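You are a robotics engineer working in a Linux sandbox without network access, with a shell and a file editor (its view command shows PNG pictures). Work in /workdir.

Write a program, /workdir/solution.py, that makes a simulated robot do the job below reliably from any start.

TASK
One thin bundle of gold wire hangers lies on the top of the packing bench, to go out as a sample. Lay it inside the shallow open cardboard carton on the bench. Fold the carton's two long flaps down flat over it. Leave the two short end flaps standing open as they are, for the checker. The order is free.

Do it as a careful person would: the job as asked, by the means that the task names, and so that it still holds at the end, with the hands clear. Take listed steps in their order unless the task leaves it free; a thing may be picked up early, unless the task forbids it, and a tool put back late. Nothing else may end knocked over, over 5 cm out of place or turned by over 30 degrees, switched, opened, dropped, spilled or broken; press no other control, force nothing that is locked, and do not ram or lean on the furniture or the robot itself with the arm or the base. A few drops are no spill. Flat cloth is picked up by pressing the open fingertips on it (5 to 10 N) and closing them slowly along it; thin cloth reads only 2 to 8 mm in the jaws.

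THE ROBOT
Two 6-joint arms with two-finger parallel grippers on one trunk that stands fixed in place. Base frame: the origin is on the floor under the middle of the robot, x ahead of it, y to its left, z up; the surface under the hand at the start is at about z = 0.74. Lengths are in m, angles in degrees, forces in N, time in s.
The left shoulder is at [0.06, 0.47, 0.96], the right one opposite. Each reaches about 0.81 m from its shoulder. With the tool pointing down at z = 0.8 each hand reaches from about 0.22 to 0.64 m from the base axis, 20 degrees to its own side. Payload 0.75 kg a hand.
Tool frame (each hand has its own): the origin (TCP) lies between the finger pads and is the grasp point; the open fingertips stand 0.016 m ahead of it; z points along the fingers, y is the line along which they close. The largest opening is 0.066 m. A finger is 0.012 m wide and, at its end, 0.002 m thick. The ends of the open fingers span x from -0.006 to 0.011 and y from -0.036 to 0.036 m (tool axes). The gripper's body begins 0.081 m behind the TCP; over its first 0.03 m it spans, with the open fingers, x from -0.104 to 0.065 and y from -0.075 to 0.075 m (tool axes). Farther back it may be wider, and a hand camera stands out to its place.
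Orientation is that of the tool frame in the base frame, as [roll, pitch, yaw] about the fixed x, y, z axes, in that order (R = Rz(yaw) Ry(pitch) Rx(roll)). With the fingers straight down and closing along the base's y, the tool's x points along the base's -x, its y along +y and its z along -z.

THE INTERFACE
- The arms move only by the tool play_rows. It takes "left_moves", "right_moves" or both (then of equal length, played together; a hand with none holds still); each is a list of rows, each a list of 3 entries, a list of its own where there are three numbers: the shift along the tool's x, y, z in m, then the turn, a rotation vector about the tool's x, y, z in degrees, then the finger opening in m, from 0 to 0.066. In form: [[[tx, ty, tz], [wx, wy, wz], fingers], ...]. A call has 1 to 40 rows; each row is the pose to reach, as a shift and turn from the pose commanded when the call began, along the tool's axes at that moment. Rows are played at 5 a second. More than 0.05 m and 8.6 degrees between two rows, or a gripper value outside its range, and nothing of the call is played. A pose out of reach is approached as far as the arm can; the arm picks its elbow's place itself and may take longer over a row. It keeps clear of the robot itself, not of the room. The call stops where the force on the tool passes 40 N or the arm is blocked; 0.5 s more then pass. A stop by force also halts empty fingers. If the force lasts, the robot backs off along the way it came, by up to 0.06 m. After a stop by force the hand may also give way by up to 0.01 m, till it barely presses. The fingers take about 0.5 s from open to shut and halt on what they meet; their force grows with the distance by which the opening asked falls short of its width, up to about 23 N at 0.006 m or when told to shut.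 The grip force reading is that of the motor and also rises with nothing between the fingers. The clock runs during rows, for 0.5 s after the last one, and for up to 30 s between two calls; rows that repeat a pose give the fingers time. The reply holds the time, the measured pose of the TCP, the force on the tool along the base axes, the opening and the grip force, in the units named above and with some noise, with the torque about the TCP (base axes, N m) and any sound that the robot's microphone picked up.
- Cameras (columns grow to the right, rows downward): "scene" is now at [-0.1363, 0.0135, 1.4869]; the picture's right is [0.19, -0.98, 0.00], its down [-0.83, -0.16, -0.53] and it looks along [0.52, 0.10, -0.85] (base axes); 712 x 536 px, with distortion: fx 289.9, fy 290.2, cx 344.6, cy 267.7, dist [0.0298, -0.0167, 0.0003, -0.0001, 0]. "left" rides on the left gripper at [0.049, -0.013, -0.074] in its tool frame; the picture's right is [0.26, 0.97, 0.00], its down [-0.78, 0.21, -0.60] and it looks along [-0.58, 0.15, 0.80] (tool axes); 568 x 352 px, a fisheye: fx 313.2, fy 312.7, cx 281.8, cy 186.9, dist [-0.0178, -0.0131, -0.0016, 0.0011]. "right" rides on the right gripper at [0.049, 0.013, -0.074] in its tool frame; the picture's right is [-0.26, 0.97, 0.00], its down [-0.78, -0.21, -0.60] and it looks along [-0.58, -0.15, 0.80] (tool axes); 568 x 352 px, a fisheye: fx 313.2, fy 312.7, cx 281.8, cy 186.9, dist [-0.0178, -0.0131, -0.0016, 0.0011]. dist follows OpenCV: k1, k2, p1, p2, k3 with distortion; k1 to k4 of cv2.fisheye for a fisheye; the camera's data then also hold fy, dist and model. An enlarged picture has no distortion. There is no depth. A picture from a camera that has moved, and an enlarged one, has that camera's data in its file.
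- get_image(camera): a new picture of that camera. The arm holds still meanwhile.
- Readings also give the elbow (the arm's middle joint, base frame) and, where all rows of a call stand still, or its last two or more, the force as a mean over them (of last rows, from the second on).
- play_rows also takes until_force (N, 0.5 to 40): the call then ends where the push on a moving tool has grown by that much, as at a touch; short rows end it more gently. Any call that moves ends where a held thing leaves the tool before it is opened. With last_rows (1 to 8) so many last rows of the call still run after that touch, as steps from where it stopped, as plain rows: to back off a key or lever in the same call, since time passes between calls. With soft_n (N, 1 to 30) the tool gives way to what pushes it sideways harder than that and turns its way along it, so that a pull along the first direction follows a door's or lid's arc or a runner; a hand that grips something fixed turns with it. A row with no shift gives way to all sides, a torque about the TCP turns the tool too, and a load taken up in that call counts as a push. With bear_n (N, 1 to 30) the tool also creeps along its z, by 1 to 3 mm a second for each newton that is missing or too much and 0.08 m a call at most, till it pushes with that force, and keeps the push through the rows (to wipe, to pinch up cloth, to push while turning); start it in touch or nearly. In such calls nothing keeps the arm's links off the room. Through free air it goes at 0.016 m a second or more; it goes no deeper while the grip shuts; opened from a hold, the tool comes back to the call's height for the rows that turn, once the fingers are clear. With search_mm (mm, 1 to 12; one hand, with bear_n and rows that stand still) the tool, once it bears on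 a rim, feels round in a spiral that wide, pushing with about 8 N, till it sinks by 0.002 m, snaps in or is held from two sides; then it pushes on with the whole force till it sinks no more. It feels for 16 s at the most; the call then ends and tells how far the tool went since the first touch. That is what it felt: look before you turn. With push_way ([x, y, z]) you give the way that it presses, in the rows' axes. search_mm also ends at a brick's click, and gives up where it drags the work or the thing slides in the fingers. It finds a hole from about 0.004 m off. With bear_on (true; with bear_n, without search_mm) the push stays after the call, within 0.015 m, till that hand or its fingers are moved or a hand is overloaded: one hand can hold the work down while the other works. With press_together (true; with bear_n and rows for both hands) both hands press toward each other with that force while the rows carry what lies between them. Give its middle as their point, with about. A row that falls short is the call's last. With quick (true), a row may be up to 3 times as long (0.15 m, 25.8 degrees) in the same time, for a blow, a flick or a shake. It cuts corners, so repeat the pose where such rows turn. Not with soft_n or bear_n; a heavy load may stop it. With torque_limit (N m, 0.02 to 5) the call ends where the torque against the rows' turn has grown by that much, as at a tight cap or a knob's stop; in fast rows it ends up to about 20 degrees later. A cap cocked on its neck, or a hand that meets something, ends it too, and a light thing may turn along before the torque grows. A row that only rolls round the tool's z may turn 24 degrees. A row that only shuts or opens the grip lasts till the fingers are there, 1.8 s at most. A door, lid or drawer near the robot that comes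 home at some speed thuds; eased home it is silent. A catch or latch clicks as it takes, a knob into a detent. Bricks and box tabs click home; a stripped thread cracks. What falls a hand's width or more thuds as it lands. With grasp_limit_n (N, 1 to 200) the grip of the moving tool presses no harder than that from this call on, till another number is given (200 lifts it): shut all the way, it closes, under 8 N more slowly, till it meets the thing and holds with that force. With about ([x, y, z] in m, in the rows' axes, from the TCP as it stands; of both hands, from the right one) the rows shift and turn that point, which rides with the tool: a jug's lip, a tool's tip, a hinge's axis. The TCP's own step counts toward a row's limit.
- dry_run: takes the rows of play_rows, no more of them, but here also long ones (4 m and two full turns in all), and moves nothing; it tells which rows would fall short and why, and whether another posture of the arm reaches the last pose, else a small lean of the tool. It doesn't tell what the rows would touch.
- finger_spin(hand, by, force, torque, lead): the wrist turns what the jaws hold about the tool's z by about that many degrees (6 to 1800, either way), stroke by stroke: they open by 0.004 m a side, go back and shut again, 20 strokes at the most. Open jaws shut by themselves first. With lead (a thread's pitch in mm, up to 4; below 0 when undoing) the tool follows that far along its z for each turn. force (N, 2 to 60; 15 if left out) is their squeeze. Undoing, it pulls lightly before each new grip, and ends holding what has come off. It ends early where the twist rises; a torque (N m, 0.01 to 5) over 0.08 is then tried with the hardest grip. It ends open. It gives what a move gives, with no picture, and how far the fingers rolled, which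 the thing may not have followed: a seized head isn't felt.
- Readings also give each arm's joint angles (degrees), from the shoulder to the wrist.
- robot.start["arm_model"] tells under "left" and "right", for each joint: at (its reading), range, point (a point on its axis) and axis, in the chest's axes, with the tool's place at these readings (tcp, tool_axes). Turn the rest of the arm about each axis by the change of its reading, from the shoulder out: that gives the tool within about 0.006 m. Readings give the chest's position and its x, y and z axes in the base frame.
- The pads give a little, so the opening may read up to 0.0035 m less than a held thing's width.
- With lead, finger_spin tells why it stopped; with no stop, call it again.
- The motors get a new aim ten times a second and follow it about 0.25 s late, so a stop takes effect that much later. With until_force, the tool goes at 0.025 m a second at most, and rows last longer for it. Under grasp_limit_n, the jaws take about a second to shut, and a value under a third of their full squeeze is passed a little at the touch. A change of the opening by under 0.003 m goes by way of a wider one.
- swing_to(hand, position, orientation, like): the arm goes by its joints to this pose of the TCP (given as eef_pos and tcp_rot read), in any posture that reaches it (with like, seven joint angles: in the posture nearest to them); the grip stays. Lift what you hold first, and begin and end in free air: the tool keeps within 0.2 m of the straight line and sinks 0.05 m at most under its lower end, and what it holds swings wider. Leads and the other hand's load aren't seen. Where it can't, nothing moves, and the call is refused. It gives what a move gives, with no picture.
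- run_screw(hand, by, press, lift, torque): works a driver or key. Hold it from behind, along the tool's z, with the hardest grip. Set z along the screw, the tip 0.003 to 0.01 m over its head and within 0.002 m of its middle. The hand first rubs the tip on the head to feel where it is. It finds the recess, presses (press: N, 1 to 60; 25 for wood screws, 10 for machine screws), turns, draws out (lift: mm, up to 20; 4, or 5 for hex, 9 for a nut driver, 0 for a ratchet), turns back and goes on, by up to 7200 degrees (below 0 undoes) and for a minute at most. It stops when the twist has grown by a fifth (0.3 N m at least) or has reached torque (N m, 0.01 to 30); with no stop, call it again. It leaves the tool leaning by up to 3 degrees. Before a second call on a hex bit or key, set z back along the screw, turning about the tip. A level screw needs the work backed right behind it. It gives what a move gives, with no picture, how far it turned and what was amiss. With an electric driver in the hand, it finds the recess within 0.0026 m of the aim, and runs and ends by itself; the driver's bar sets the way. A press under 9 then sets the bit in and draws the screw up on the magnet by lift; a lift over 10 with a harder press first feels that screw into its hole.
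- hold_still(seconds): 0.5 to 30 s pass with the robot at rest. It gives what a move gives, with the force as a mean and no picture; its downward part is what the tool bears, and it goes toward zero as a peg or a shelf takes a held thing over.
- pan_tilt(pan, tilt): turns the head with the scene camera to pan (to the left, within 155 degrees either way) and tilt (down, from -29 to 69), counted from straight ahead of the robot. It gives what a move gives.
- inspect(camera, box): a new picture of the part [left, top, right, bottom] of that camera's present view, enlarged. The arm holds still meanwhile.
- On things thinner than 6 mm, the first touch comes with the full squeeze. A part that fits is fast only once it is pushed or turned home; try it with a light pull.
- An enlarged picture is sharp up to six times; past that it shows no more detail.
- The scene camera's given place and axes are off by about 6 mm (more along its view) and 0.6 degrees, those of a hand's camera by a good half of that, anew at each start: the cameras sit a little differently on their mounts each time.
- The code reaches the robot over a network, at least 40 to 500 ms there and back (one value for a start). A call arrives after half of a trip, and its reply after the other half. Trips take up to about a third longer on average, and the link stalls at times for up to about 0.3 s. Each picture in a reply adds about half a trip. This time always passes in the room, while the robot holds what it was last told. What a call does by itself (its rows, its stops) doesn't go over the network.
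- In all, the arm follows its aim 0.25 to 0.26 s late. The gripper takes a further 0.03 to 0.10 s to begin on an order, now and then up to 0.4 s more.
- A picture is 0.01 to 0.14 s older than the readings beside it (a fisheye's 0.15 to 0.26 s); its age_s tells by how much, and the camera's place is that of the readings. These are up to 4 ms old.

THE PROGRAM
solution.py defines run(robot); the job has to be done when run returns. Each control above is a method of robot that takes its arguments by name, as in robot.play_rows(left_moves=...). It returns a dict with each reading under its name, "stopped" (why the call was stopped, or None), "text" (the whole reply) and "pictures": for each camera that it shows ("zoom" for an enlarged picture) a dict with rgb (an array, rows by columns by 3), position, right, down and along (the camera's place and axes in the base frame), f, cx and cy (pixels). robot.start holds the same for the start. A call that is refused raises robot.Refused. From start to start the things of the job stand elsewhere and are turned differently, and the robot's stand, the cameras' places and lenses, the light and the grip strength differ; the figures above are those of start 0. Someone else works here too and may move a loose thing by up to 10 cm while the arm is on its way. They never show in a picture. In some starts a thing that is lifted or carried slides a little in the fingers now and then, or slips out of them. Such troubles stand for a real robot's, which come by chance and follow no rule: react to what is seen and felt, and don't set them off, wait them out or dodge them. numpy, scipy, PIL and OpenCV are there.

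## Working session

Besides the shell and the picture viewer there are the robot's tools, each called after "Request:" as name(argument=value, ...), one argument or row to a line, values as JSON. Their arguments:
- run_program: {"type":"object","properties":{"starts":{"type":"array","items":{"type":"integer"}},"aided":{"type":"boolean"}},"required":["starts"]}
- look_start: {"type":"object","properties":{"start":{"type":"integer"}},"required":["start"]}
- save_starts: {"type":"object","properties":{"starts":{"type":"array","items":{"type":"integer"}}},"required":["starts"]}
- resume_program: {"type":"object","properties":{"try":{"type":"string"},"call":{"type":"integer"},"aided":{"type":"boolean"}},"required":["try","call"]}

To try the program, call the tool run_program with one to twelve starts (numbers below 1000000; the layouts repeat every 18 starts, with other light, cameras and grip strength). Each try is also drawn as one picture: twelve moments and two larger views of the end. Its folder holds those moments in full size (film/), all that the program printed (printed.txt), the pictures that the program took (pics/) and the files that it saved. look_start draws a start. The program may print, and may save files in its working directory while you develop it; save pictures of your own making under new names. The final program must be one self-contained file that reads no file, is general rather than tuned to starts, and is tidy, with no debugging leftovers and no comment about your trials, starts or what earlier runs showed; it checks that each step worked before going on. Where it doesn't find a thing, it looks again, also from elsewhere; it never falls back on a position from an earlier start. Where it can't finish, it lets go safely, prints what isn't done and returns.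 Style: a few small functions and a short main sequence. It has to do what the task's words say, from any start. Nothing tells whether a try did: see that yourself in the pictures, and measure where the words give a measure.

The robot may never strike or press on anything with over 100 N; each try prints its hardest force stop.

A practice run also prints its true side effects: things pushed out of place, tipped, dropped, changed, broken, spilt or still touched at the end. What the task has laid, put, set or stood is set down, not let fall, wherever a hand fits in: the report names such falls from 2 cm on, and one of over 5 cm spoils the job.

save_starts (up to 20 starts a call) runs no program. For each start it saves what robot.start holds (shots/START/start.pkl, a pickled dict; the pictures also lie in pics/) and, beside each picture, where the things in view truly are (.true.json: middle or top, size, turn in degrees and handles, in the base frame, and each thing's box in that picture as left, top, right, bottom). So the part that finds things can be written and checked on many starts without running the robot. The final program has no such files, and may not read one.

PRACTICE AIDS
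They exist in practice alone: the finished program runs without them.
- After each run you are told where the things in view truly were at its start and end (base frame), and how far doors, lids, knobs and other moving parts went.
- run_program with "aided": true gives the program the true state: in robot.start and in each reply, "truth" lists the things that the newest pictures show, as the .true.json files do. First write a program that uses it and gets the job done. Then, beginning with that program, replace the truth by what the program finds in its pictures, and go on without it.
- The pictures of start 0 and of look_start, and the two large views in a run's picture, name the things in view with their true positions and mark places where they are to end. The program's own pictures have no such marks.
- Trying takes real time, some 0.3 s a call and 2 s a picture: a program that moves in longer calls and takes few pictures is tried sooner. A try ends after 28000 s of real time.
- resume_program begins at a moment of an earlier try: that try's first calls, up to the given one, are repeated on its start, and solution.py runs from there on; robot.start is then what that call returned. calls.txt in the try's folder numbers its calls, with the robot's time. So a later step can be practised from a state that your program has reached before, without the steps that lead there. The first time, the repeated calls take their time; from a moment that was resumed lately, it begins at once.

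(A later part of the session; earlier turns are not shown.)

Request:
run_program(
  starts=[0],
  aided=true,
)

```text
start 0: the program ran to its end; ended at 17 s after 14 calls; force stops 0; side effects: none; picture: runs/002_start0/film.png
truly, at the start (base frame, m): thin hanger bundle middle [0.378, 0.503, 0.754], turned -90.0 degrees; sample carton top [0.397, -0.067, 0.748], turned -72.0 degrees; sample carton back flap middle [0.503, -0.032, 0.864], turned to -10.0 degrees (shut 90.0, open 0.0); sample carton front flap middle [0.284, -0.104, 0.862], turned to -20.0 degrees (shut 90.0, open 0.0); sample carton left flap middle [0.323, 0.155, 0.853], turned to -30.0 degrees (shut 90.0, open 0.0); sample carton right flap middle [0.47, -0.289, 0.853], turned to -30.0 degrees (shut 90.0, open 0.0); marker pen middle [0.41, 0.305, 0.749], turned -35.0 degrees; sample carton middle [0.397, -0.067, 0.777], turned -72.0 degrees; rubber stamp middle [0.5, 0.3, 0.779], turned -90.0 degrees; old returns label middle [0.45, -0.46, 1.011], turned -86.0 degrees; lot card middle [0.415, 0.435, 0.74], turned -87.0 degrees; print key middle [0.659, 0.312, 0.832], slid to -0.0 (shut 0.0, open 0.003); printer power switch middle [0.658, 0.377, 0.834], slid to 0.0 (shut 0.0, open 0.016); sponge middle [0.53, 0.485, 0.756]; label printer middle [0.7, 0.34, 0.784], turned -90.0 degrees; wire hanger middle [0.725, 0.015, 0.887], turned -90.0 degrees
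truly, at the end (base frame, m): thin hanger bundle middle [0.378, 0.503, 0.754], turned -90.0 degrees; sample carton top [0.404, -0.067, 0.748], turned -71.0 degrees; sample carton back flap middle [0.509, -0.031, 0.864], turned to -10.0 degrees (shut 90.0, open 0.0); sample carton front flap middle [0.266, -0.115, 0.836], turned to -65.9 degrees (shut 90.0, open 0.0); sample carton left flap middle [0.328, 0.154, 0.853], turned to -30.0 degrees (shut 90.0, open 0.0); sample carton middle [0.404, -0.067, 0.777], turned -71.0 degrees; marker pen middle [0.41, 0.305, 0.749], turned -35.0 degrees; rubber stamp middle [0.5, 0.3, 0.779], turned -90.0 degrees; lot card middle [0.415, 0.435, 0.74], turned -87.0 degrees; sample carton right flap middle [0.48, -0.289, 0.853], turned to -30.0 degrees (shut 90.0, open 0.0)
truly, parts that move: sample carton back flap turns from 90 (shut) to 0 (open) degrees: -10 at the start, -10 to -10 on the way, -10 at the end; sample carton front flap turns from 90 (shut) to 0 (open) degrees: -20 at the start, -65.9 to -20 on the way, -65.9 at the end; sample carton left flap turns from 90 (shut) to 0 (open) degrees: -30 at the start, -30 to -30 on the way, -30 at the end; sample carton right flap turns from 90 (shut) to 0 (open) degrees: -30 at the start, -30 to -30 on the way, -30 at the end; print key slides from 0 (shut) to 3 (open) mm: -0 at the start, -0 to -0 on the way, -0 at the end; printer power switch slides from 0 (shut) to 16 (open) mm: 0 at the start, 0 to 0 on the way, 0 at the end
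 'size': [0.14, 0.1, 0.022], 'yaw': -90.0, 'tilt': 0, 'foot_top_z': [0.74, 0.762]}, {'name': 'wire offcut', 'centre': [0.651, 0.65, 0.745], 'size': [0.095, 0.03, 0.004], 'yaw': -90.0, 'tilt': 0, 'foot_top_z': [0.743, 0.748]}], 'pictures': {}}
clock: 5.9
left_eef_pos: [0.3683, 0.4816, 1.0027]
left_tcp_rot: [-179.8, -1.4, 179.9]
left_contact_force: [11.9, 0.1, 1.4]
left_wrist_torque: [0.09, 0.26, 0.01]
left_grip_width: 0.0661
left_finger_force: 0.0
left_joint angles: [-2.3, -7.4, 0.0, 109.5, 0.1, 79.4, -2.4]
left_elbow: [0.0792, 0.4712, 1.2647]
right_eef_pos: [0.3333, -0.1191, 1.0303]
right_tcp_rot: [-179.4, -0.4, -179.9]
right_contact_force: [2.6, 4.6, 2.4]
right_wrist_torque: [-0.28, 0.14, -0.05]
right_grip_width: 0.0659
right_finger_force: 0.1
right_joint angles: [52.1, 17.6, 0.0, 72.1, 0.0, 91.1, 51.9]
right_elbow: [0.1489, -0.3522, 1.2295]
chest position: [0.0002, -0.0002, 0.9601]
chest axes: [[1.0, 0.0, 0.0], [0.0, 1.0, 0.0], [0.0, 0.0, 1.0]]
head pan, tilt: [0.0, 68.8] dict_keys([])
clock: 10.6
left_eef_pos: [0.3678, 0.4817, 1.0027]
left_tcp_rot: [-179.8, -1.4, 179.9]
left_contact_force: [9.7, -0.9, -0.4]
left_wrist_torque: [0.05, 0.23, 0.04]
left_grip_width: 0.0661
left_finger_force: 0.0
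left_joint angles: [-2.3, -7.5, 0.0, 109.6, 0.2, 79.3, -2.4]
left_elbow: [0.0792, 0.4712, 1.2647]
right_eef_pos: [0.1516, -0.0493, 0.9364]
right_tcp_rot: [-92.0, 1.0, -0.2]
right_contact_force: [4.7, 11.3, -10.1]
right_wrist_torque: [-0.46, 0.06, -0.12]
right_grip_width: 0.0659
right_finger_force: 0.0
right_joint angles: [67.7, 17.3, 0.0, 144.7, -23.4, -71.3, -82.0]
right_elbow: [0.1156, -0.3356, 1.2321]
chest position: [0.0002, -0.0002, 0.9601]
chest axes: [[1.0, 0.0, 0.0], [0.0, 1.0, 0.0], [0.0, 0.0, 1.0]]
head pan, tilt: [0.0, 68.8]
clock: 14.8
left_eef_pos: [0.2027, 0.1996, 0.9489]
left_tcp_rot: [127.2, 89.4, 37.6]
left_contact_force: [4.5, -1.2, 5.7]
left_wrist_torque: [0.31, -0.01, 0.14]
left_grip_width: 0.0661
left_finger_force: 0.1
left_joint angles: [26.6, 9.5, 0.0, 160.9, -63.4, -85.3, 8.0]
left_elbow: [0.156, 0.4193, 1.2472]
right_eef_pos: [0.151, -0.0498, 0.9365]
right_tcp_rot: [-92.0, 1.0, -0.2]
right_contact_force: [3.5, 7.5, -9.3]
right_wrist_torque: [-0.47, 0.05, -0.1]
right_grip_width: 0.0659
right_finger_force: 0.1
right_joint angles: [67.7, 17.2, 0.0, 144.8, -23.4, -71.4, -82.0]
right_elbow: [0.1145, -0.3365, 1.232]
chest position: [0.0002, -0.0002, 0.9601]
chest axes: [[1.0, 0.0, 0.0], [0.0, 1.0, 0.0], [0.0, 0.0, 1.0]]
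head pan, tilt: [0.0, 68.8]
```

```bash
cd /workdir; ls -R runs | head -70; cut -c1-600 runs/002_start0/printed.txt | head -80; cat runs/002_start0/calls.txt
```

```text
runs:
002_start0

runs/002_start0:
calls.txt
film
film.png
pics
printed.txt
solution.py

runs/002_start0/film:
00_0s.png
01_0s.png
02_6s.png
03_6s.png
04_6s.png
05_6s.png
06_15s.png
07_15s.png
08_15s.png
09_15s.png
10_17s.png
11_17s.png

runs/002_start0/pics:
000_left.json
000_left.png
000_right.json
000_right.png
000_scene.json
000_scene.png
001_zoom.json
001_zoom.png
002_zoom.json
002_zoom.png
003_zoom.json
003_zoom.png
005_left.json
005_left.png
009_scene.json
009_scene.png
013_scene.json
013_scene.png
014_left.json
014_left.png
015_right.json
015_right.png
016_zoom.json
016_zoom.png
/workdir/runs/002_start0 ['Refused', 'start']
dict_keys(['stopped', 'text', 'clock', 'left_eef_pos', 'left_tcp_rot', 'left_contact_force', 'left_wrist_torque', 'left_grip_width', 'left_finger_force', 'left_joint angles', 'left_elbow', 'right_eef_pos', 'right_tcp_rot', 'right_contact_force', 'right_wrist_torque', 'right_grip_width', 'right_finger_force', 'right_joint angles', 'right_elbow', 'chest position', 'chest axes', 'head pan, tilt', 'truth', 'pictures', 'arm_model'])
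4.51 times; it has an f, cx and cy of its own
{'position': array([-0.1363,  0.0135,  1.4869]), 'right': array([ 0.1877, -0.9822,  0.    ]), 'down': array([-0.8333, -0.1592, -0.5294]), 'along': array([ 0.52  ,  0.0993, -0.8484]), 'f': 1306.5, 'cx': 912.1, 'cy': 416.0, 'age_s': 0.117} (539, 712, 3) dict_keys(['stopped', 'text', '4.51 times; it has an f, cx and cy of its own', 'truth', 'pictures'])
{'position': array([-0.1363,  0.0135,  1.4869]), 'right': array([ 0.1876, -0.9822,  0.    ]), 'down': array([-0.8333, -0.1592, -0.5294]), 'along': array([ 0.52  ,  0.0993, -0.8484]), 'f': 904.4, 'cx': 138.8, 'cy': 386.0, 'age_s': 0.112} (539, 712, 3)
clock: 3.6
left_eef_pos: [0.369, 0.4805, 1.003]
left_tcp_rot: [-179.8, -1.4, 179.8]
left_contact_force: [12.8, -0.2, 2.3]
left_wrist_torque: [0.06, 0.3, 0.03]
left_grip_width: 0.0661
left_finger_force: 0.1
left_joint angles: [-2.0, -7.3, 0.0, 109.4, 0.1, 79.4, -2.3]
left_elbow: [0.0804, 0.4725, 1.2645]
right_eef_pos: [0.3333, -0.1191, 1.0304]
right_tcp_rot: [-179.4, -0.4, -179.9]
right_contact_force: [3.4, 4.3, 1.7]
right_wrist_torque: [-0.32, 0.18, -0.04]
right_grip_width: 0.0659
right_finger_force: 0.0
right_joint angles: [52.1, 17.6, 0.0, 72.0, 0.0, 91.2, 51.9]
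right_elbow: [0.1479, -0.3527, 1.2282]
left joints allow a turn about the tool's z of: [170.0, -170.0]
chest position: [0.0002, -0.0002, 0.9601]
chest axes: [[1.0, 0.0, 0.0], [0.0, 1.0, 0.0], [0.0, 0.0, 1.0]]
head pan, tilt: [10.8, 58.0]
dict_keys(['stopped', 'text', 'clock', 'left_eef_pos', 'left_tcp_rot', 'left_contact_force', 'left_wrist_torque', 'left_grip_width', 'left_finger_force', 'left_joint angles', 'left_elbow', 'right_eef_pos', 'right_tcp_rot', 'right_contact_force', 'right_wrist_torque', 'right_grip_width', 'right_finger_force', 'right_joint angles', 'right_elbow', "left joints allow a turn about the tool's z of", 'chest position', 'chest axes', 'head pan, tilt', 'truth', 'pictures']) dict_keys([])
taken
{'stopped': None, 'text': 'left hand would fall short: row 2 (row 2: joint 2 at its end (1 is at the shoulder); short by 0.169 m and 0.0 degrees; no clear posture reaches the last pose from here)', 'left hand would fall short': 'row 2 (row 2: joint 2 at its end (1 is at the shoulder); short by 0.169 m and 0.0 degrees; no clear posture reaches the last pose from here)', 'truth': [{'name': 'thin hanger bundle', 'centre': [0.378, 0.503, 0.754], 'size': [0.395, 0.194, 0.027], 'yaw': -90.0, 'tilt': 0, 'foot_top_z': [0.74, 0.768], 'handles': [[0.285, 0.503, 0.756]]}, {'name': 'sample carton', 'top':
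clock: 5.9
left_eef_pos: [0.3683, 0.4816, 1.0027]
left_tcp_rot: [-179.8, -1.4, 179.9]
left_contact_force: [11.9, 0.1, 1.4]
left_wrist_torque: [0.09, 0.26, 0.01]
left_grip_width: 0.0661
left_finger_force: 0.0
left_joint angles: [-2.3, -7.4, 0.0, 109.5, 0.1, 79.4, -2.4]
left_elbow: [0.0792, 0.4712, 1.2647]
right_eef_pos: [0.3333, -0.1191, 1.0303]
right_tcp_rot: [-179.4, -0.4, -179.9]
right_contact_force: [2.6, 4.6, 2.4]
right_wrist_torque: [-0.28, 0.14, -0.05]
right_grip_width: 0.0659
right_finger_force: 0.1
right_joint angles: [52.1, 17.6, 0.0, 72.1, 0.0, 91.1, 51.9]
right_elbow: [0.1489, -0.3522, 1.2295]
chest position: [0.0002, -0.0002, 0.9601]
chest axes: [[1.0, 0.0, 0.0], [0.0, 1.0, 0.0], [0.0, 0.0, 1.0]]
head pan, tilt: [0.0, 68.8] dict_keys([])
clock: 10.6
left_eef_pos: [0.3678, 0.4817, 1.0027]
left_tcp_rot: [-179.8, -1.4, 179.9]
left_contact_force: [9.7, -0.9, -0.4]
left_wrist_torque: [0.05, 0.23, 0.04]
left_grip_width: 0.0661
left_finger_force: 0.0
left_joint angles: [-2.3, -7.5, 0.0, 109.6, 0.2, 79.3, -2.4]
left_elbow: [0.0792, 0.4712, 1.2647]
right_eef_pos: [0.1516, -0.0493, 0.9364]
right_tcp_rot: [-92.0, 1.0, -0.2]
right_contact_force: [4.7, 11.3, -10.1]
right_wrist_torque: [-0.46, 0.06, -0.12]
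right_grip_width: 0.0659
right_finger_force: 0.0
right_joint angles: [67.7, 17.3, 0.0, 144.7, -23.4, -71.3, -82.0]
right_elbow: [0.1156, -0.3356, 1.2321]
chest position: [0.0002, -0.0002, 0.9601]
chest axes: [[1.0, 0.0, 0.0], [0.0, 1.0, 0.0], [0.0, 0.0, 1.0]]
head pan, tilt: [0.0, 68.8]
clock: 14.8
left_eef_pos: [0.2027, 0.1996, 0.9489]
left_tcp_rot: [127.2, 89.4, 37.6]
left_contact_force: [4.5, -1.2, 5.7]
left_wrist_torque: [0.31, -0.01, 0.14]
left_grip_width: 0.0661
left_finger_force: 0.1
left_joint angles: [26.6, 9.5, 0.0, 160.9, -63.4, -85.3, 8.0]
left_elbow: [0.156, 0.4193, 1.2472]
right_eef_pos: [0.151, -0.0498, 0.9365]
right_tcp_rot: [-92.0, 1.0, -0.2]
1 0.2 s inspect
2 0.7 s inspect
3 1.2 s inspect
4 3.6 s play_rows
5 3.9 s get_image
6 4.4 s dry_run
7 5.9 s pan_tilt
8 6.2 s get_image
9 10.6 s swing_to
10 14.8 s swing_to
11 15.2 s get_image
12 15.7 s get_image
13 16.1 s get_image
14 16.6 s inspect
```

View /workdir/runs/002_start0/film.png

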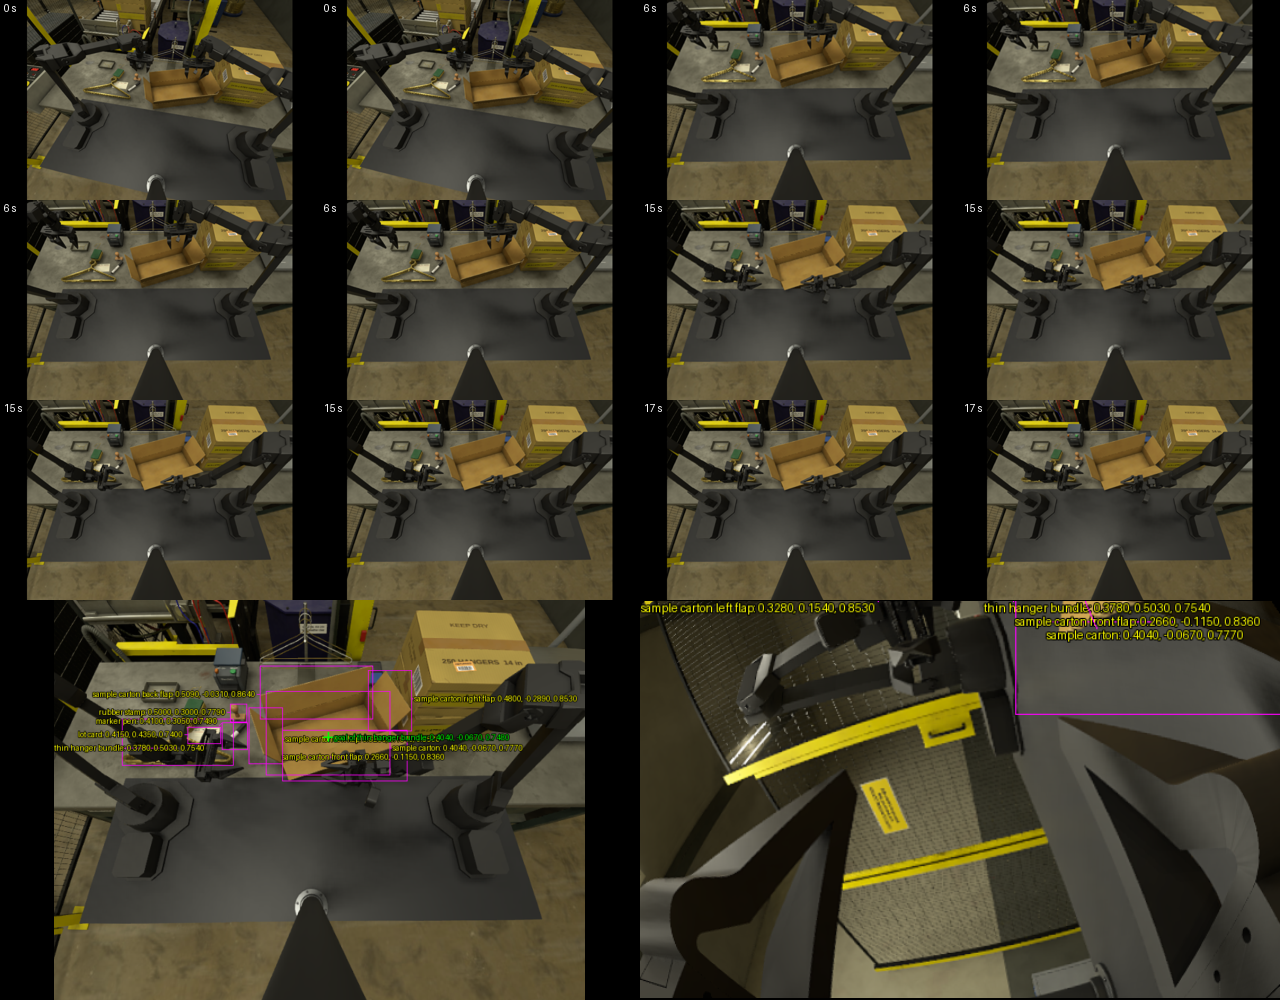

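View /workdir/runs/002_start0/pics/001_zoom.png

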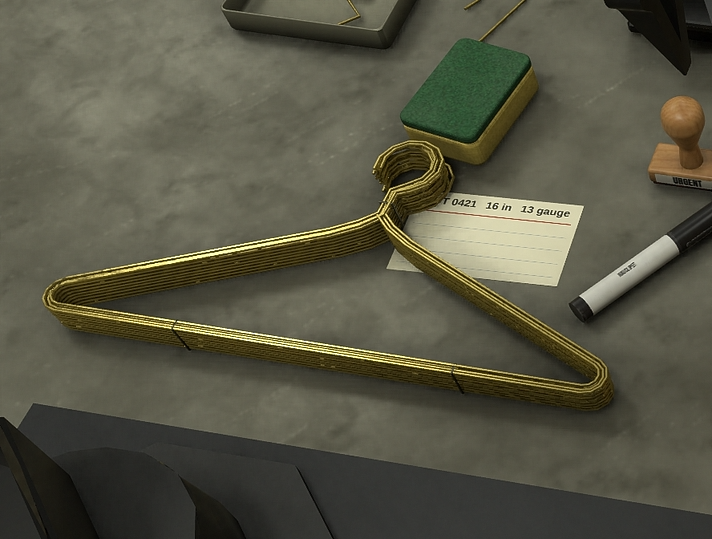

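View /workdir/runs/002_start0/pics/003_zoom.png

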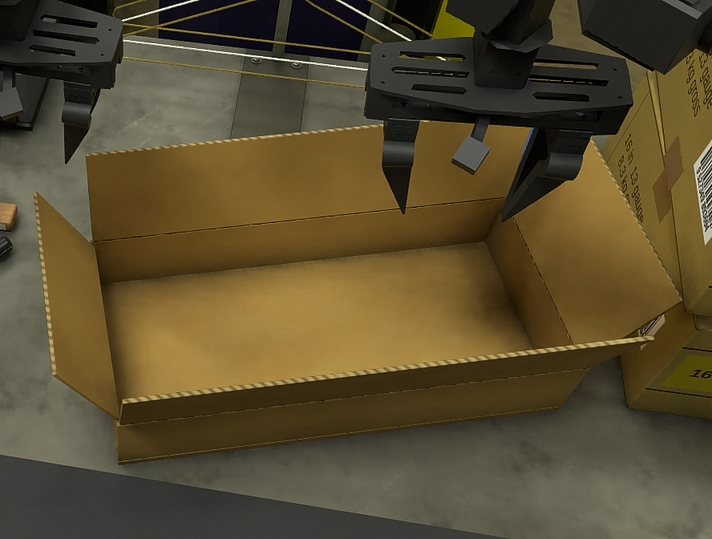

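View /workdir/runs/002_start0/pics/016_zoom.png

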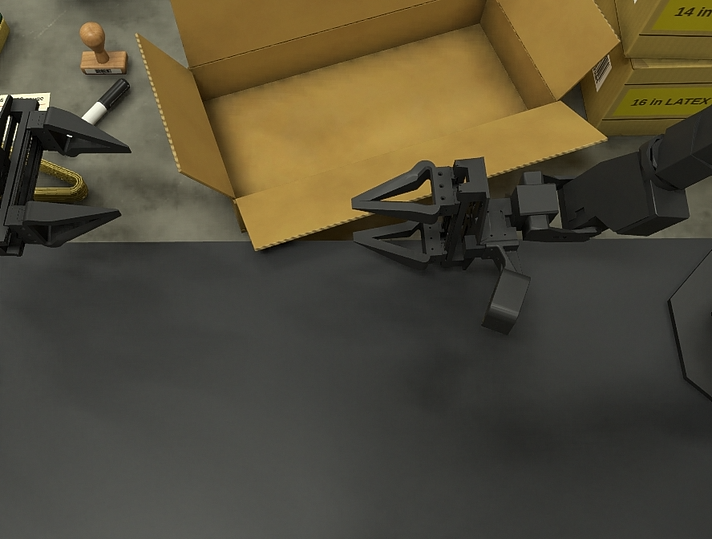

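View /workdir/runs/002_start0/pics/005_left.png

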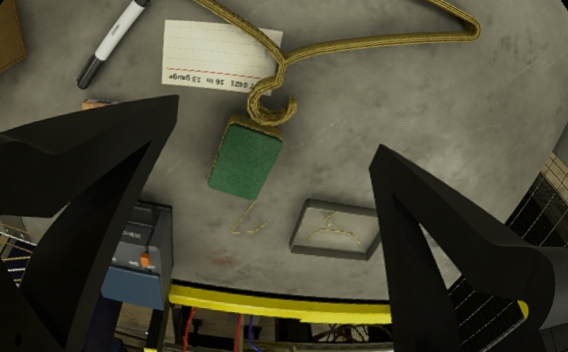

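```bash
mkdir -p /workdir/dev && cd /workdir/dev && cat > util.py <<'EOF'
import json, numpy as np, cv2, glob, pickle
from PIL import Image
def load(path):
    path=path.replace('.png','')
    d=json.load(open(path+'.json'))
    for k in ('position','right','down','along','dist'):
        if k in d: d[k]=np.array(d[k],float)
    d['rgb']=np.array(Image.open(path+'.png').convert('RGB'))
    return d
def project(p,P):
    P=np.asarray(P,float)
    Q=(P-p['position'])@np.array([p['right'],p['down'],p['along']]).T
    x,y=Q[...,0]/Q[...,2],Q[...,1]/Q[...,2]
    if 'dist' in p:
        k=p['dist']; r2=x*x+y*y
        if p.get('model')=='fisheye':
            r=np.sqrt(r2)+1e-12; t=np.arctan(r); s=t*(1+k[0]*t**2+k[1]*t**4+k[2]*t**6+k[3]*t**8)/r
            x,y=x*s,y*s
        else:
            s=1+k[0]*r2+k[1]*r2**2+k[4]*r2**3
            x,y=x*s+2*k[2]*x*y+k[3]*(r2+2*x*x),y*s+k[2]*(r2+2*y*y)+2*k[3]*x*y
    return np.stack([p['cx']+p['f']*x,p['cy']+p.get('fy',p['f'])*y],-1)
def onplane(p,uv,z):
    uv=np.asarray(uv,float)
    d=((uv[...,:1]-p['cx'])/p['f'])*p['right']+((uv[...,1:]-p['cy'])/p['f'])*p['down']+p['along']
    return p['position']+d*((z-p['position'][2])/d[...,2:])
def topview(p,z,x0,x1,y0,y1,s=0.0005):
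    xs=np.arange(x1,x0,-s); ys=np.arange(y1,y0,-s)
    X,Y=np.meshgrid(xs,ys,indexing='ij')
    uv=project(p,np.stack([X,Y,np.full_like(X,z)],-1)).astype(np.float32)
    return cv2.remap(p['rgb'],uv[...,0],uv[...,1],cv2.INTER_CUBIC)
def save(a,n): Image.fromarray(a).save(n)
def montage(files,out,cols=2,scale=1.0):
    ims=[Image.open(f).convert('RGB') if isinstance(f,str) else Image.fromarray(f) for f in files]
    w=int(max(i.width for i in ims)*scale);h=int(max(i.height for i in ims)*scale)
    W=Image.new('RGB',(w*cols,h*((len(ims)+cols-1)//cols)))
    for k,i in enumerate(ims): W.paste(i.resize((int(i.width*scale),int(i.height*scale)),Image.LANCZOS),((k%cols)*w,(k//cols)*h))
    W.save(out)
EOF
python3 -c "
from util import *
p=load('../runs/002_start0/pics/001_zoom')
t=topview(p,0.767,0.228,0.528,0.253,0.753,0.0004).copy()
for i in range(0,t.shape[0],125): t[i,::4]=255
for i in range(0,t.shape[1],125): t[::4,i]=255
save(t,'/tmp/a.png')
"
```

```text
(no output)
```

View /tmp/a.png

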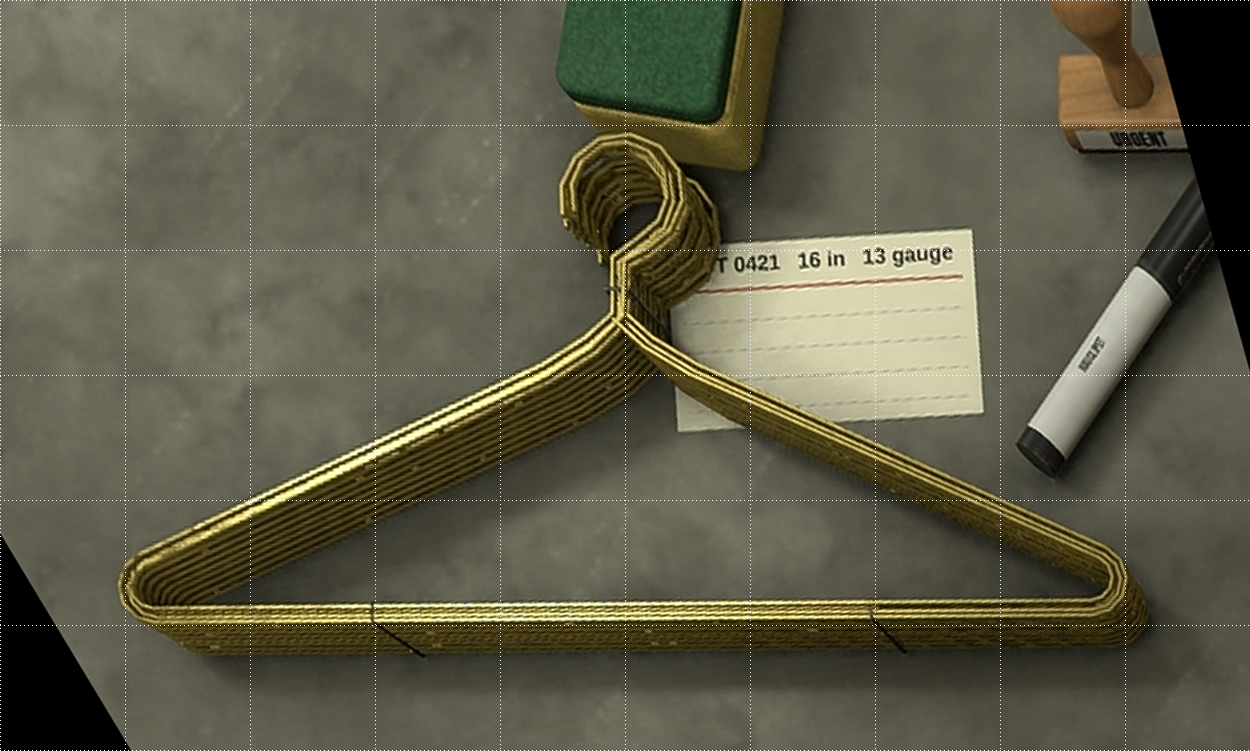

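```bash
cd /workdir/dev && cat > base.py <<'EOF'
import numpy as np, cv2, time, pickle
from scipy.spatial.transform import Rotation as Rot
OPEN=0.066
def rz(a): return Rot.from_euler('z',a,degrees=True).as_matrix()
def rot(v): return Rot.from_rotvec(np.asarray(v,float),degrees=True).as_matrix()
def rvec(R): return Rot.from_matrix(R).as_rotvec(degrees=True)
def pose(p,R=np.eye(3)):
    T=np.eye(4);T[:3,:3]=R;T[:3,3]=p;return T
inv=np.linalg.inv
DOWN=np.diag([-1.,1,-1])
def down(p,yaw=0): return pose(p,rz(yaw)@DOWN)
def shifted(T,d): return pose(T[:3,3]+d,T[:3,:3])
class Arm:
    def __init__(s,robot,side):
        s.robot,s.side=robot,side; s.r=robot.start; s.cmd=s.now; s.grip=min(s.r[side+'_grip_width'],OPEN)
    @property
    def now(s): return pose(s.r[s.side+'_eef_pos'],Rot.from_euler('xyz',s.r[s.side+'_tcp_rot'],degrees=True).as_matrix())
    @property
    def width(s): return s.r[s.side+'_grip_width']
    def say(s,t=''):
        d=inv(s.cmd)@s.now
        print(t,s.side,'t',s.r['clock'],'pos',s.r[s.side+'_eef_pos'],'rot',s.r[s.side+'_tcp_rot'],'err',np.round((s.now-s.cmd)[:3,3]*1000,1),np.round(s.cmd[:3,:3]@rvec(d[:3,:3]),1),'F',s.r[s.side+'_contact_force'],'T',s.r[s.side+'_wrist_torque'],'w',s.width,s.r[s.side+'_finger_force'],'q',s.r[s.side+'_joint angles'],s.r['stopped'] or '')
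    def path(s,goals,step=0.03,turn=7):
        out=[];a=s.cmd
        for b in goals:
            w=rvec(a[:3,:3].T@b[:3,:3]);d=b[:3,3]-a[:3,3]
            n=max(1,int(np.ceil(max(np.linalg.norm(d)/step,np.linalg.norm(w)/turn))))
            out+=[pose(a[:3,3]+d*k/n,a[:3,:3]@rot(w*k/n)) for k in range(1,n+1)]
            a=b
        return out
    def move(s,*goals,grip=None,step=0.03,turn=7,**kw):
        if grip is not None: s.grip=grip
        P=s.path(goals or [s.cmd]*4,step,turn)
        for i in range(0,len(P),40):
            rel=[inv(s.cmd)@T for T in P[i:i+40]]
            rows=[[T[:3,3].tolist(),rvec(T[:3,:3]).tolist(),s.grip] for T in rel]
            s.r=s.robot.play_rows(**{s.side+'_moves':rows},**kw)
            if s.r['stopped']:
                print('STOP',s.r['stopped']); s.cmd=s.now; return False
            s.cmd=P[i:i+40][-1]
        return True
    def settle(s,goal,n=2):
        for _ in range(n):
            e=goal@inv(s.now)
            s.move(e@s.cmd)
def truth(r,name):
    for t in r['truth']:
        if t['name']==name and 'centre' in t: return t
def box_around(pic,P,m=12):
    Q=(np.asarray(P)-pic['position'])@np.array([pic['right'],pic['down'],pic['along']]).T
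    uv=Q[:,:2]/Q[:,2:]*pic['f']+[pic['cx'],pic['cy']]
    lo=np.maximum(uv.min(0)-m,0);hi=np.minimum(uv.max(0)+m,[712,536])
    return [int(x) for x in (*lo,*hi)]
def zoom(robot,pic,c,r=0.25):
    c=np.asarray(c)
    return robot.inspect(camera='scene',box=box_around(pic,[c+[r,0,0],c-[r,0,0],c+[0,r,0],c-[0,r,0]]))
EOF
cat > e1.py <<'EOF'
def run(robot):
    L=Arm(robot,'left');R=Arm(robot,'right');pic=robot.start['pictures']['scene']
    for hold,yaw,name in (((0,-0.093),90,'base'),((0.042,-0.002),-25+90,'shoulder'),((0,0.035),0,'neck')):
        r=robot.get_image(camera='scene')
        b=truth(r,'thin hanger bundle');print(name,b)
        B=pose(b['centre'],rz(b['yaw']))
        p=(B@[*hold,0,1])[:3];p[2]=0.760
        G=down(p,b['yaw']+90-yaw if name!='shoulder' else b['yaw']+90+yaw)
        L.move(shifted(G,[0,0,0.15]),shifted(G,[0,0,0.05]),grip=0.05);L.say('above')
        L.settle(shifted(G,[0,0,0.05]));L.say('settled')
        zoom(robot,pic,p,0.12)
        L.move(shifted(L.cmd,[0,0,-0.05]),step=0.01);L.say('down')
        robot.get_image(camera='left')
        L.move(grip=0);L.say('shut');print(truth(L.r,'thin hanger bundle'))
        zoom(robot,pic,p,0.12)
        low=L.cmd
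        L.move(shifted(low,[0,0,0.03]),step=0.01);L.say('lift3');print(truth(L.r,'thin hanger bundle'))
        L.move(shifted(low,[0,0,0.12]),step=0.02);L.say('lift');print(truth(L.r,'thin hanger bundle'))
        L.r=robot.hold_still(seconds=3);L.say('held');print(truth(L.r,'thin hanger bundle'))
        zoom(robot,pic,b['centre'],0.22);robot.get_image(camera='left')
        L.move(low,step=0.015);L.say('set')
        L.move(grip=0.04);L.move(shifted(low,[0,0,0.1]))
    print(robot.dry_run(left_moves=[[[0,0,0],[0,0,0],0.066]])['text'])
    R.move(down([0.08,-0.1,1.0]));R.say()
    print(robot.dry_run(right_moves=[[[0,0,0.01*k],[0,0,0],0.066] for k in range(5,22)])['text'])
EOF
cat base.py e1.py > ../solution.py
```

```text
(no output)
```

Request:
run_program(
  starts=[0],
  aided=true,
)

```text
start 0: the program ran to its end; ended at 84 s after 54 calls; force stops 0; side effects: none; picture: runs/003_start0/film.png
truly, at the start (base frame, m): thin hanger bundle middle [0.378, 0.503, 0.754], turned -90.0 degrees; sample carton top [0.397, -0.067, 0.748], turned -72.0 degrees; sample carton back flap middle [0.503, -0.032, 0.864], turned to -10.0 degrees (shut 90.0, open 0.0); sample carton front flap middle [0.284, -0.104, 0.862], turned to -20.0 degrees (shut 90.0, open 0.0); sample carton left flap middle [0.323, 0.155, 0.853], turned to -30.0 degrees (shut 90.0, open 0.0); sample carton right flap middle [0.47, -0.289, 0.853], turned to -30.0 degrees (shut 90.0, open 0.0); marker pen middle [0.41, 0.305, 0.749], turned -35.0 degrees; sample carton middle [0.397, -0.067, 0.777], turned -72.0 degrees; rubber stamp middle [0.5, 0.3, 0.779], turned -90.0 degrees; old returns label middle [0.45, -0.46, 1.011], turned -86.0 degrees; lot card middle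 [0.415, 0.435, 0.74], turned -87.0 degrees; print key middle [0.659, 0.312, 0.832], slid to -0.0 (shut 0.0, open 0.003); printer power switch middle [0.658, 0.377, 0.834], slid to 0.0 (shut 0.0, open 0.016); sponge middle [0.53, 0.485, 0.756]; label printer middle [0.7, 0.34, 0.784], turned -90.0 degrees; wire hanger middle [0.725, 0.015, 0.887], turned -90.0 degrees
truly, at the end (base frame, m): thin hanger bundle middle [0.381, 0.496, 0.754], turned -94.0 degrees; sample carton top [0.397, -0.067, 0.748], turned -72.0 degrees; sample carton back flap middle [0.503, -0.032, 0.864], turned to -10.0 degrees (shut 90.0, open 0.0); sample carton front flap middle [0.284, -0.104, 0.862], turned to -20.0 degrees (shut 90.0, open 0.0); lot card middle [0.415, 0.435, 0.74], turned -87.0 degrees; sponge middle [0.53, 0.485, 0.756]; marker pen middle [0.41, 0.305, 0.749], turned -35.0 degrees; rubber stamp middle [0.5, 0.3, 0.779], turned -90.0 degrees; wire offcut middle [0.647, 0.516, 0.741], turned -20.0 degrees; scrap tray middle [0.635, 0.65, 0.751], turned -90.0 degrees; print key middle [0.659, 0.312, 0.832], slid to -0.0 (shut 0.0, open 0.003); label drawer middle [0.281, 0.68, 0.621], slid to 0.0 (shut 0.0, open 0.34); label printer middle [0.7, 0.34, 0.784], turned -90.0 degrees; sample carton left flap middle [0.323, 0.155, 0.853], turned to -30.0 degrees (shut 90.0, open 0.0); printer lid middle [0.739, 0.337, 0.833], turned to -0.0 degrees (shut 0.0, open 105.0); sample carton middle [0.397, -0.067, 0.777], turned -72.0 degrees
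truly, parts that move: sample carton back flap turns from 90 (shut) to 0 (open) degrees: -10 at the start, -10 to -10 on the way, -10 at the end; sample carton front flap turns from 90 (shut) to 0 (open) degrees: -20 at the start, -20 to -20 on the way, -20 at the end; sample carton left flap turns from 90 (shut) to 0 (open) degrees: -30 at the start, -30 to -30 on the way, -30 at the end; sample carton right flap turns from 90 (shut) to 0 (open) degrees: -30 at the start, -30 to -30 on the way, -30 at the end; print key slides from 0 (shut) to 3 (open) mm: -0 at the start, -0 to -0 on the way, -0 at the end; printer power switch slides from 0 (shut) to 16 (open) mm: 0 at the start, 0 to 0 on the way, 0 at the end; label drawer slides from 0 (shut) to 340 (open) mm: 0 at the start, 0 to 0 on the way, 0 at the end; printer lid turns from 0 (shut) to 105 (open) degrees: -0 at the start, -0 to -0 on the way, -0 at the end
0.31, 0.03] w 0.0496 0.0 q [-3.7, 17.8, 0.0, 119.1, -0.2, 43.2, -9.4] 
down left t 63.7 pos [0.4122, 0.4924, 0.7594] rot [179.9, -0.2, 174.3] err [ 2.6 -3.3  3.9] [-0.9 -0.5  0.3] F [3.0, 0.8, 5.3] T [-0.08, 0.27, 0.02] w 0.0496 0.1 q [-3.6, 25.4, 0.0, 119.8, -0.3, 35.0, -9.1] 
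shut left t 66.0 pos [0.4117, 0.4925, 0.7584] rot [179.8, -0.2, 173.7] err [ 2.1 -3.2  2.9] [-0.8 -0.5 -0.3] F [3.6, 0.5, 7.6] T [-0.27, 0.38, -0.04] w 0.007 22.7 q [-3.5, 25.5, 0.0, 119.9, -0.4, 34.8, -9.5] 
{'name': 'thin hanger bundle', 'centre': [0.378, 0.497, 0.754], 'size': [0.395, 0.194, 0.027], 'yaw': -96.0, 'tilt': 0, 'foot_top_z': [0.74, 0.768], 'handles': [[0.285, 0.506, 0.756]]}
lift3 left t 68.1 pos [0.4041, 0.492, 0.7737] rot [-179.8, -2.2, 173.9] err [ -5.5  -3.7 -11.8] [-0.9  1.5 -0.1] F [7.1, -0.4, -13.8] T [-0.18, -0.47, -0.11] w 0.007 22.9 q [-3.6, 23.0, 0.0, 120.0, -0.3, 39.3, -9.5] 
{'name': 'thin hanger bundle', 'centre': [0.37, 0.497, 0.765], 'size': [0.395, 0.194, 0.027], 'yaw': -95.0, 'tilt': 7, 'foot_top_z': [0.74, 0.79], 'handles': [[0.277, 0.505, 0.756]]}
lift left t 70.0 pos [0.4039, 0.4927, 0.8598] rot [-179.8, -2.7, 174.3] err [ -5.7  -3.  -15.7] [-0.9  2.   0.3] F [0.0, 0.0, -16.7] T [0.01, -0.85, 0.01] w 0.0069 23.1 q [-3.6, 11.2, 0.0, 116.5, -0.3, 55.1, -9.2] 
{'name': 'thin hanger bundle', 'centre': [0.371, 0.498, 0.844], 'size': [0.395, 0.194, 0.027], 'yaw': -93.0, 'tilt': 17, 'foot_top_z': [0.799, 0.889], 'handles': [[0.281, 0.504, 0.819]]}
held left t 73.8 pos [0.4047, 0.4927, 0.8613] rot [-179.8, -2.6, 174.3] err [ -4.9  -3.  -14.2] [-0.9  1.9  0.3] F [2.1, 0.1, -16.7] T [0.03, -0.83, -0.02] w 0.0069 23.1 q [-3.6, 11.1, 0.0, 116.3, -0.2, 55.2, -9.2] 
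{'name': 'thin hanger bundle', 'centre': [0.373, 0.498, 0.843], 'size': [0.395, 0.194, 0.027], 'yaw': -93.0, 'tilt': 20, 'foot_top_z': [0.794, 0.892], 'handles': [[0.285, 0.503, 0.813]]}
set left t 77.2 pos [0.4123, 0.4925, 0.7615] rot [179.9, 0.0, 174.5] err [ 2.7 -3.2  6. ] [-0.9 -0.7  0.5] F [-1.7, 0.1, 13.3] T [-0.27, 0.29, 0.09] w 0.0071 22.7 q [-3.6, 25.0, 0.0, 119.9, -0.2, 35.2, -9.0] 
every row is in reach
 right t 83.8 pos [0.0817, -0.0994, 0.9945] rot [-178.9, 0.4, -179.9] err [ 1.7  0.6 -5.5] [-1.1 -0.4  0.1] F [1.0, 16.8, 3.7] T [-0.43, 0.08, 0.0] w 0.0659 0.1 q [86.9, 4.2, 0.0, 97.5, -0.5, 79.4, 86.8] 
right hand would fall short: row 12, 13, 14, 15, 16, 17 (row 12: the arm would meet the robot's body; short by 0.009 m and 0.0 degrees; no clear posture reaches the last pose from here)
```

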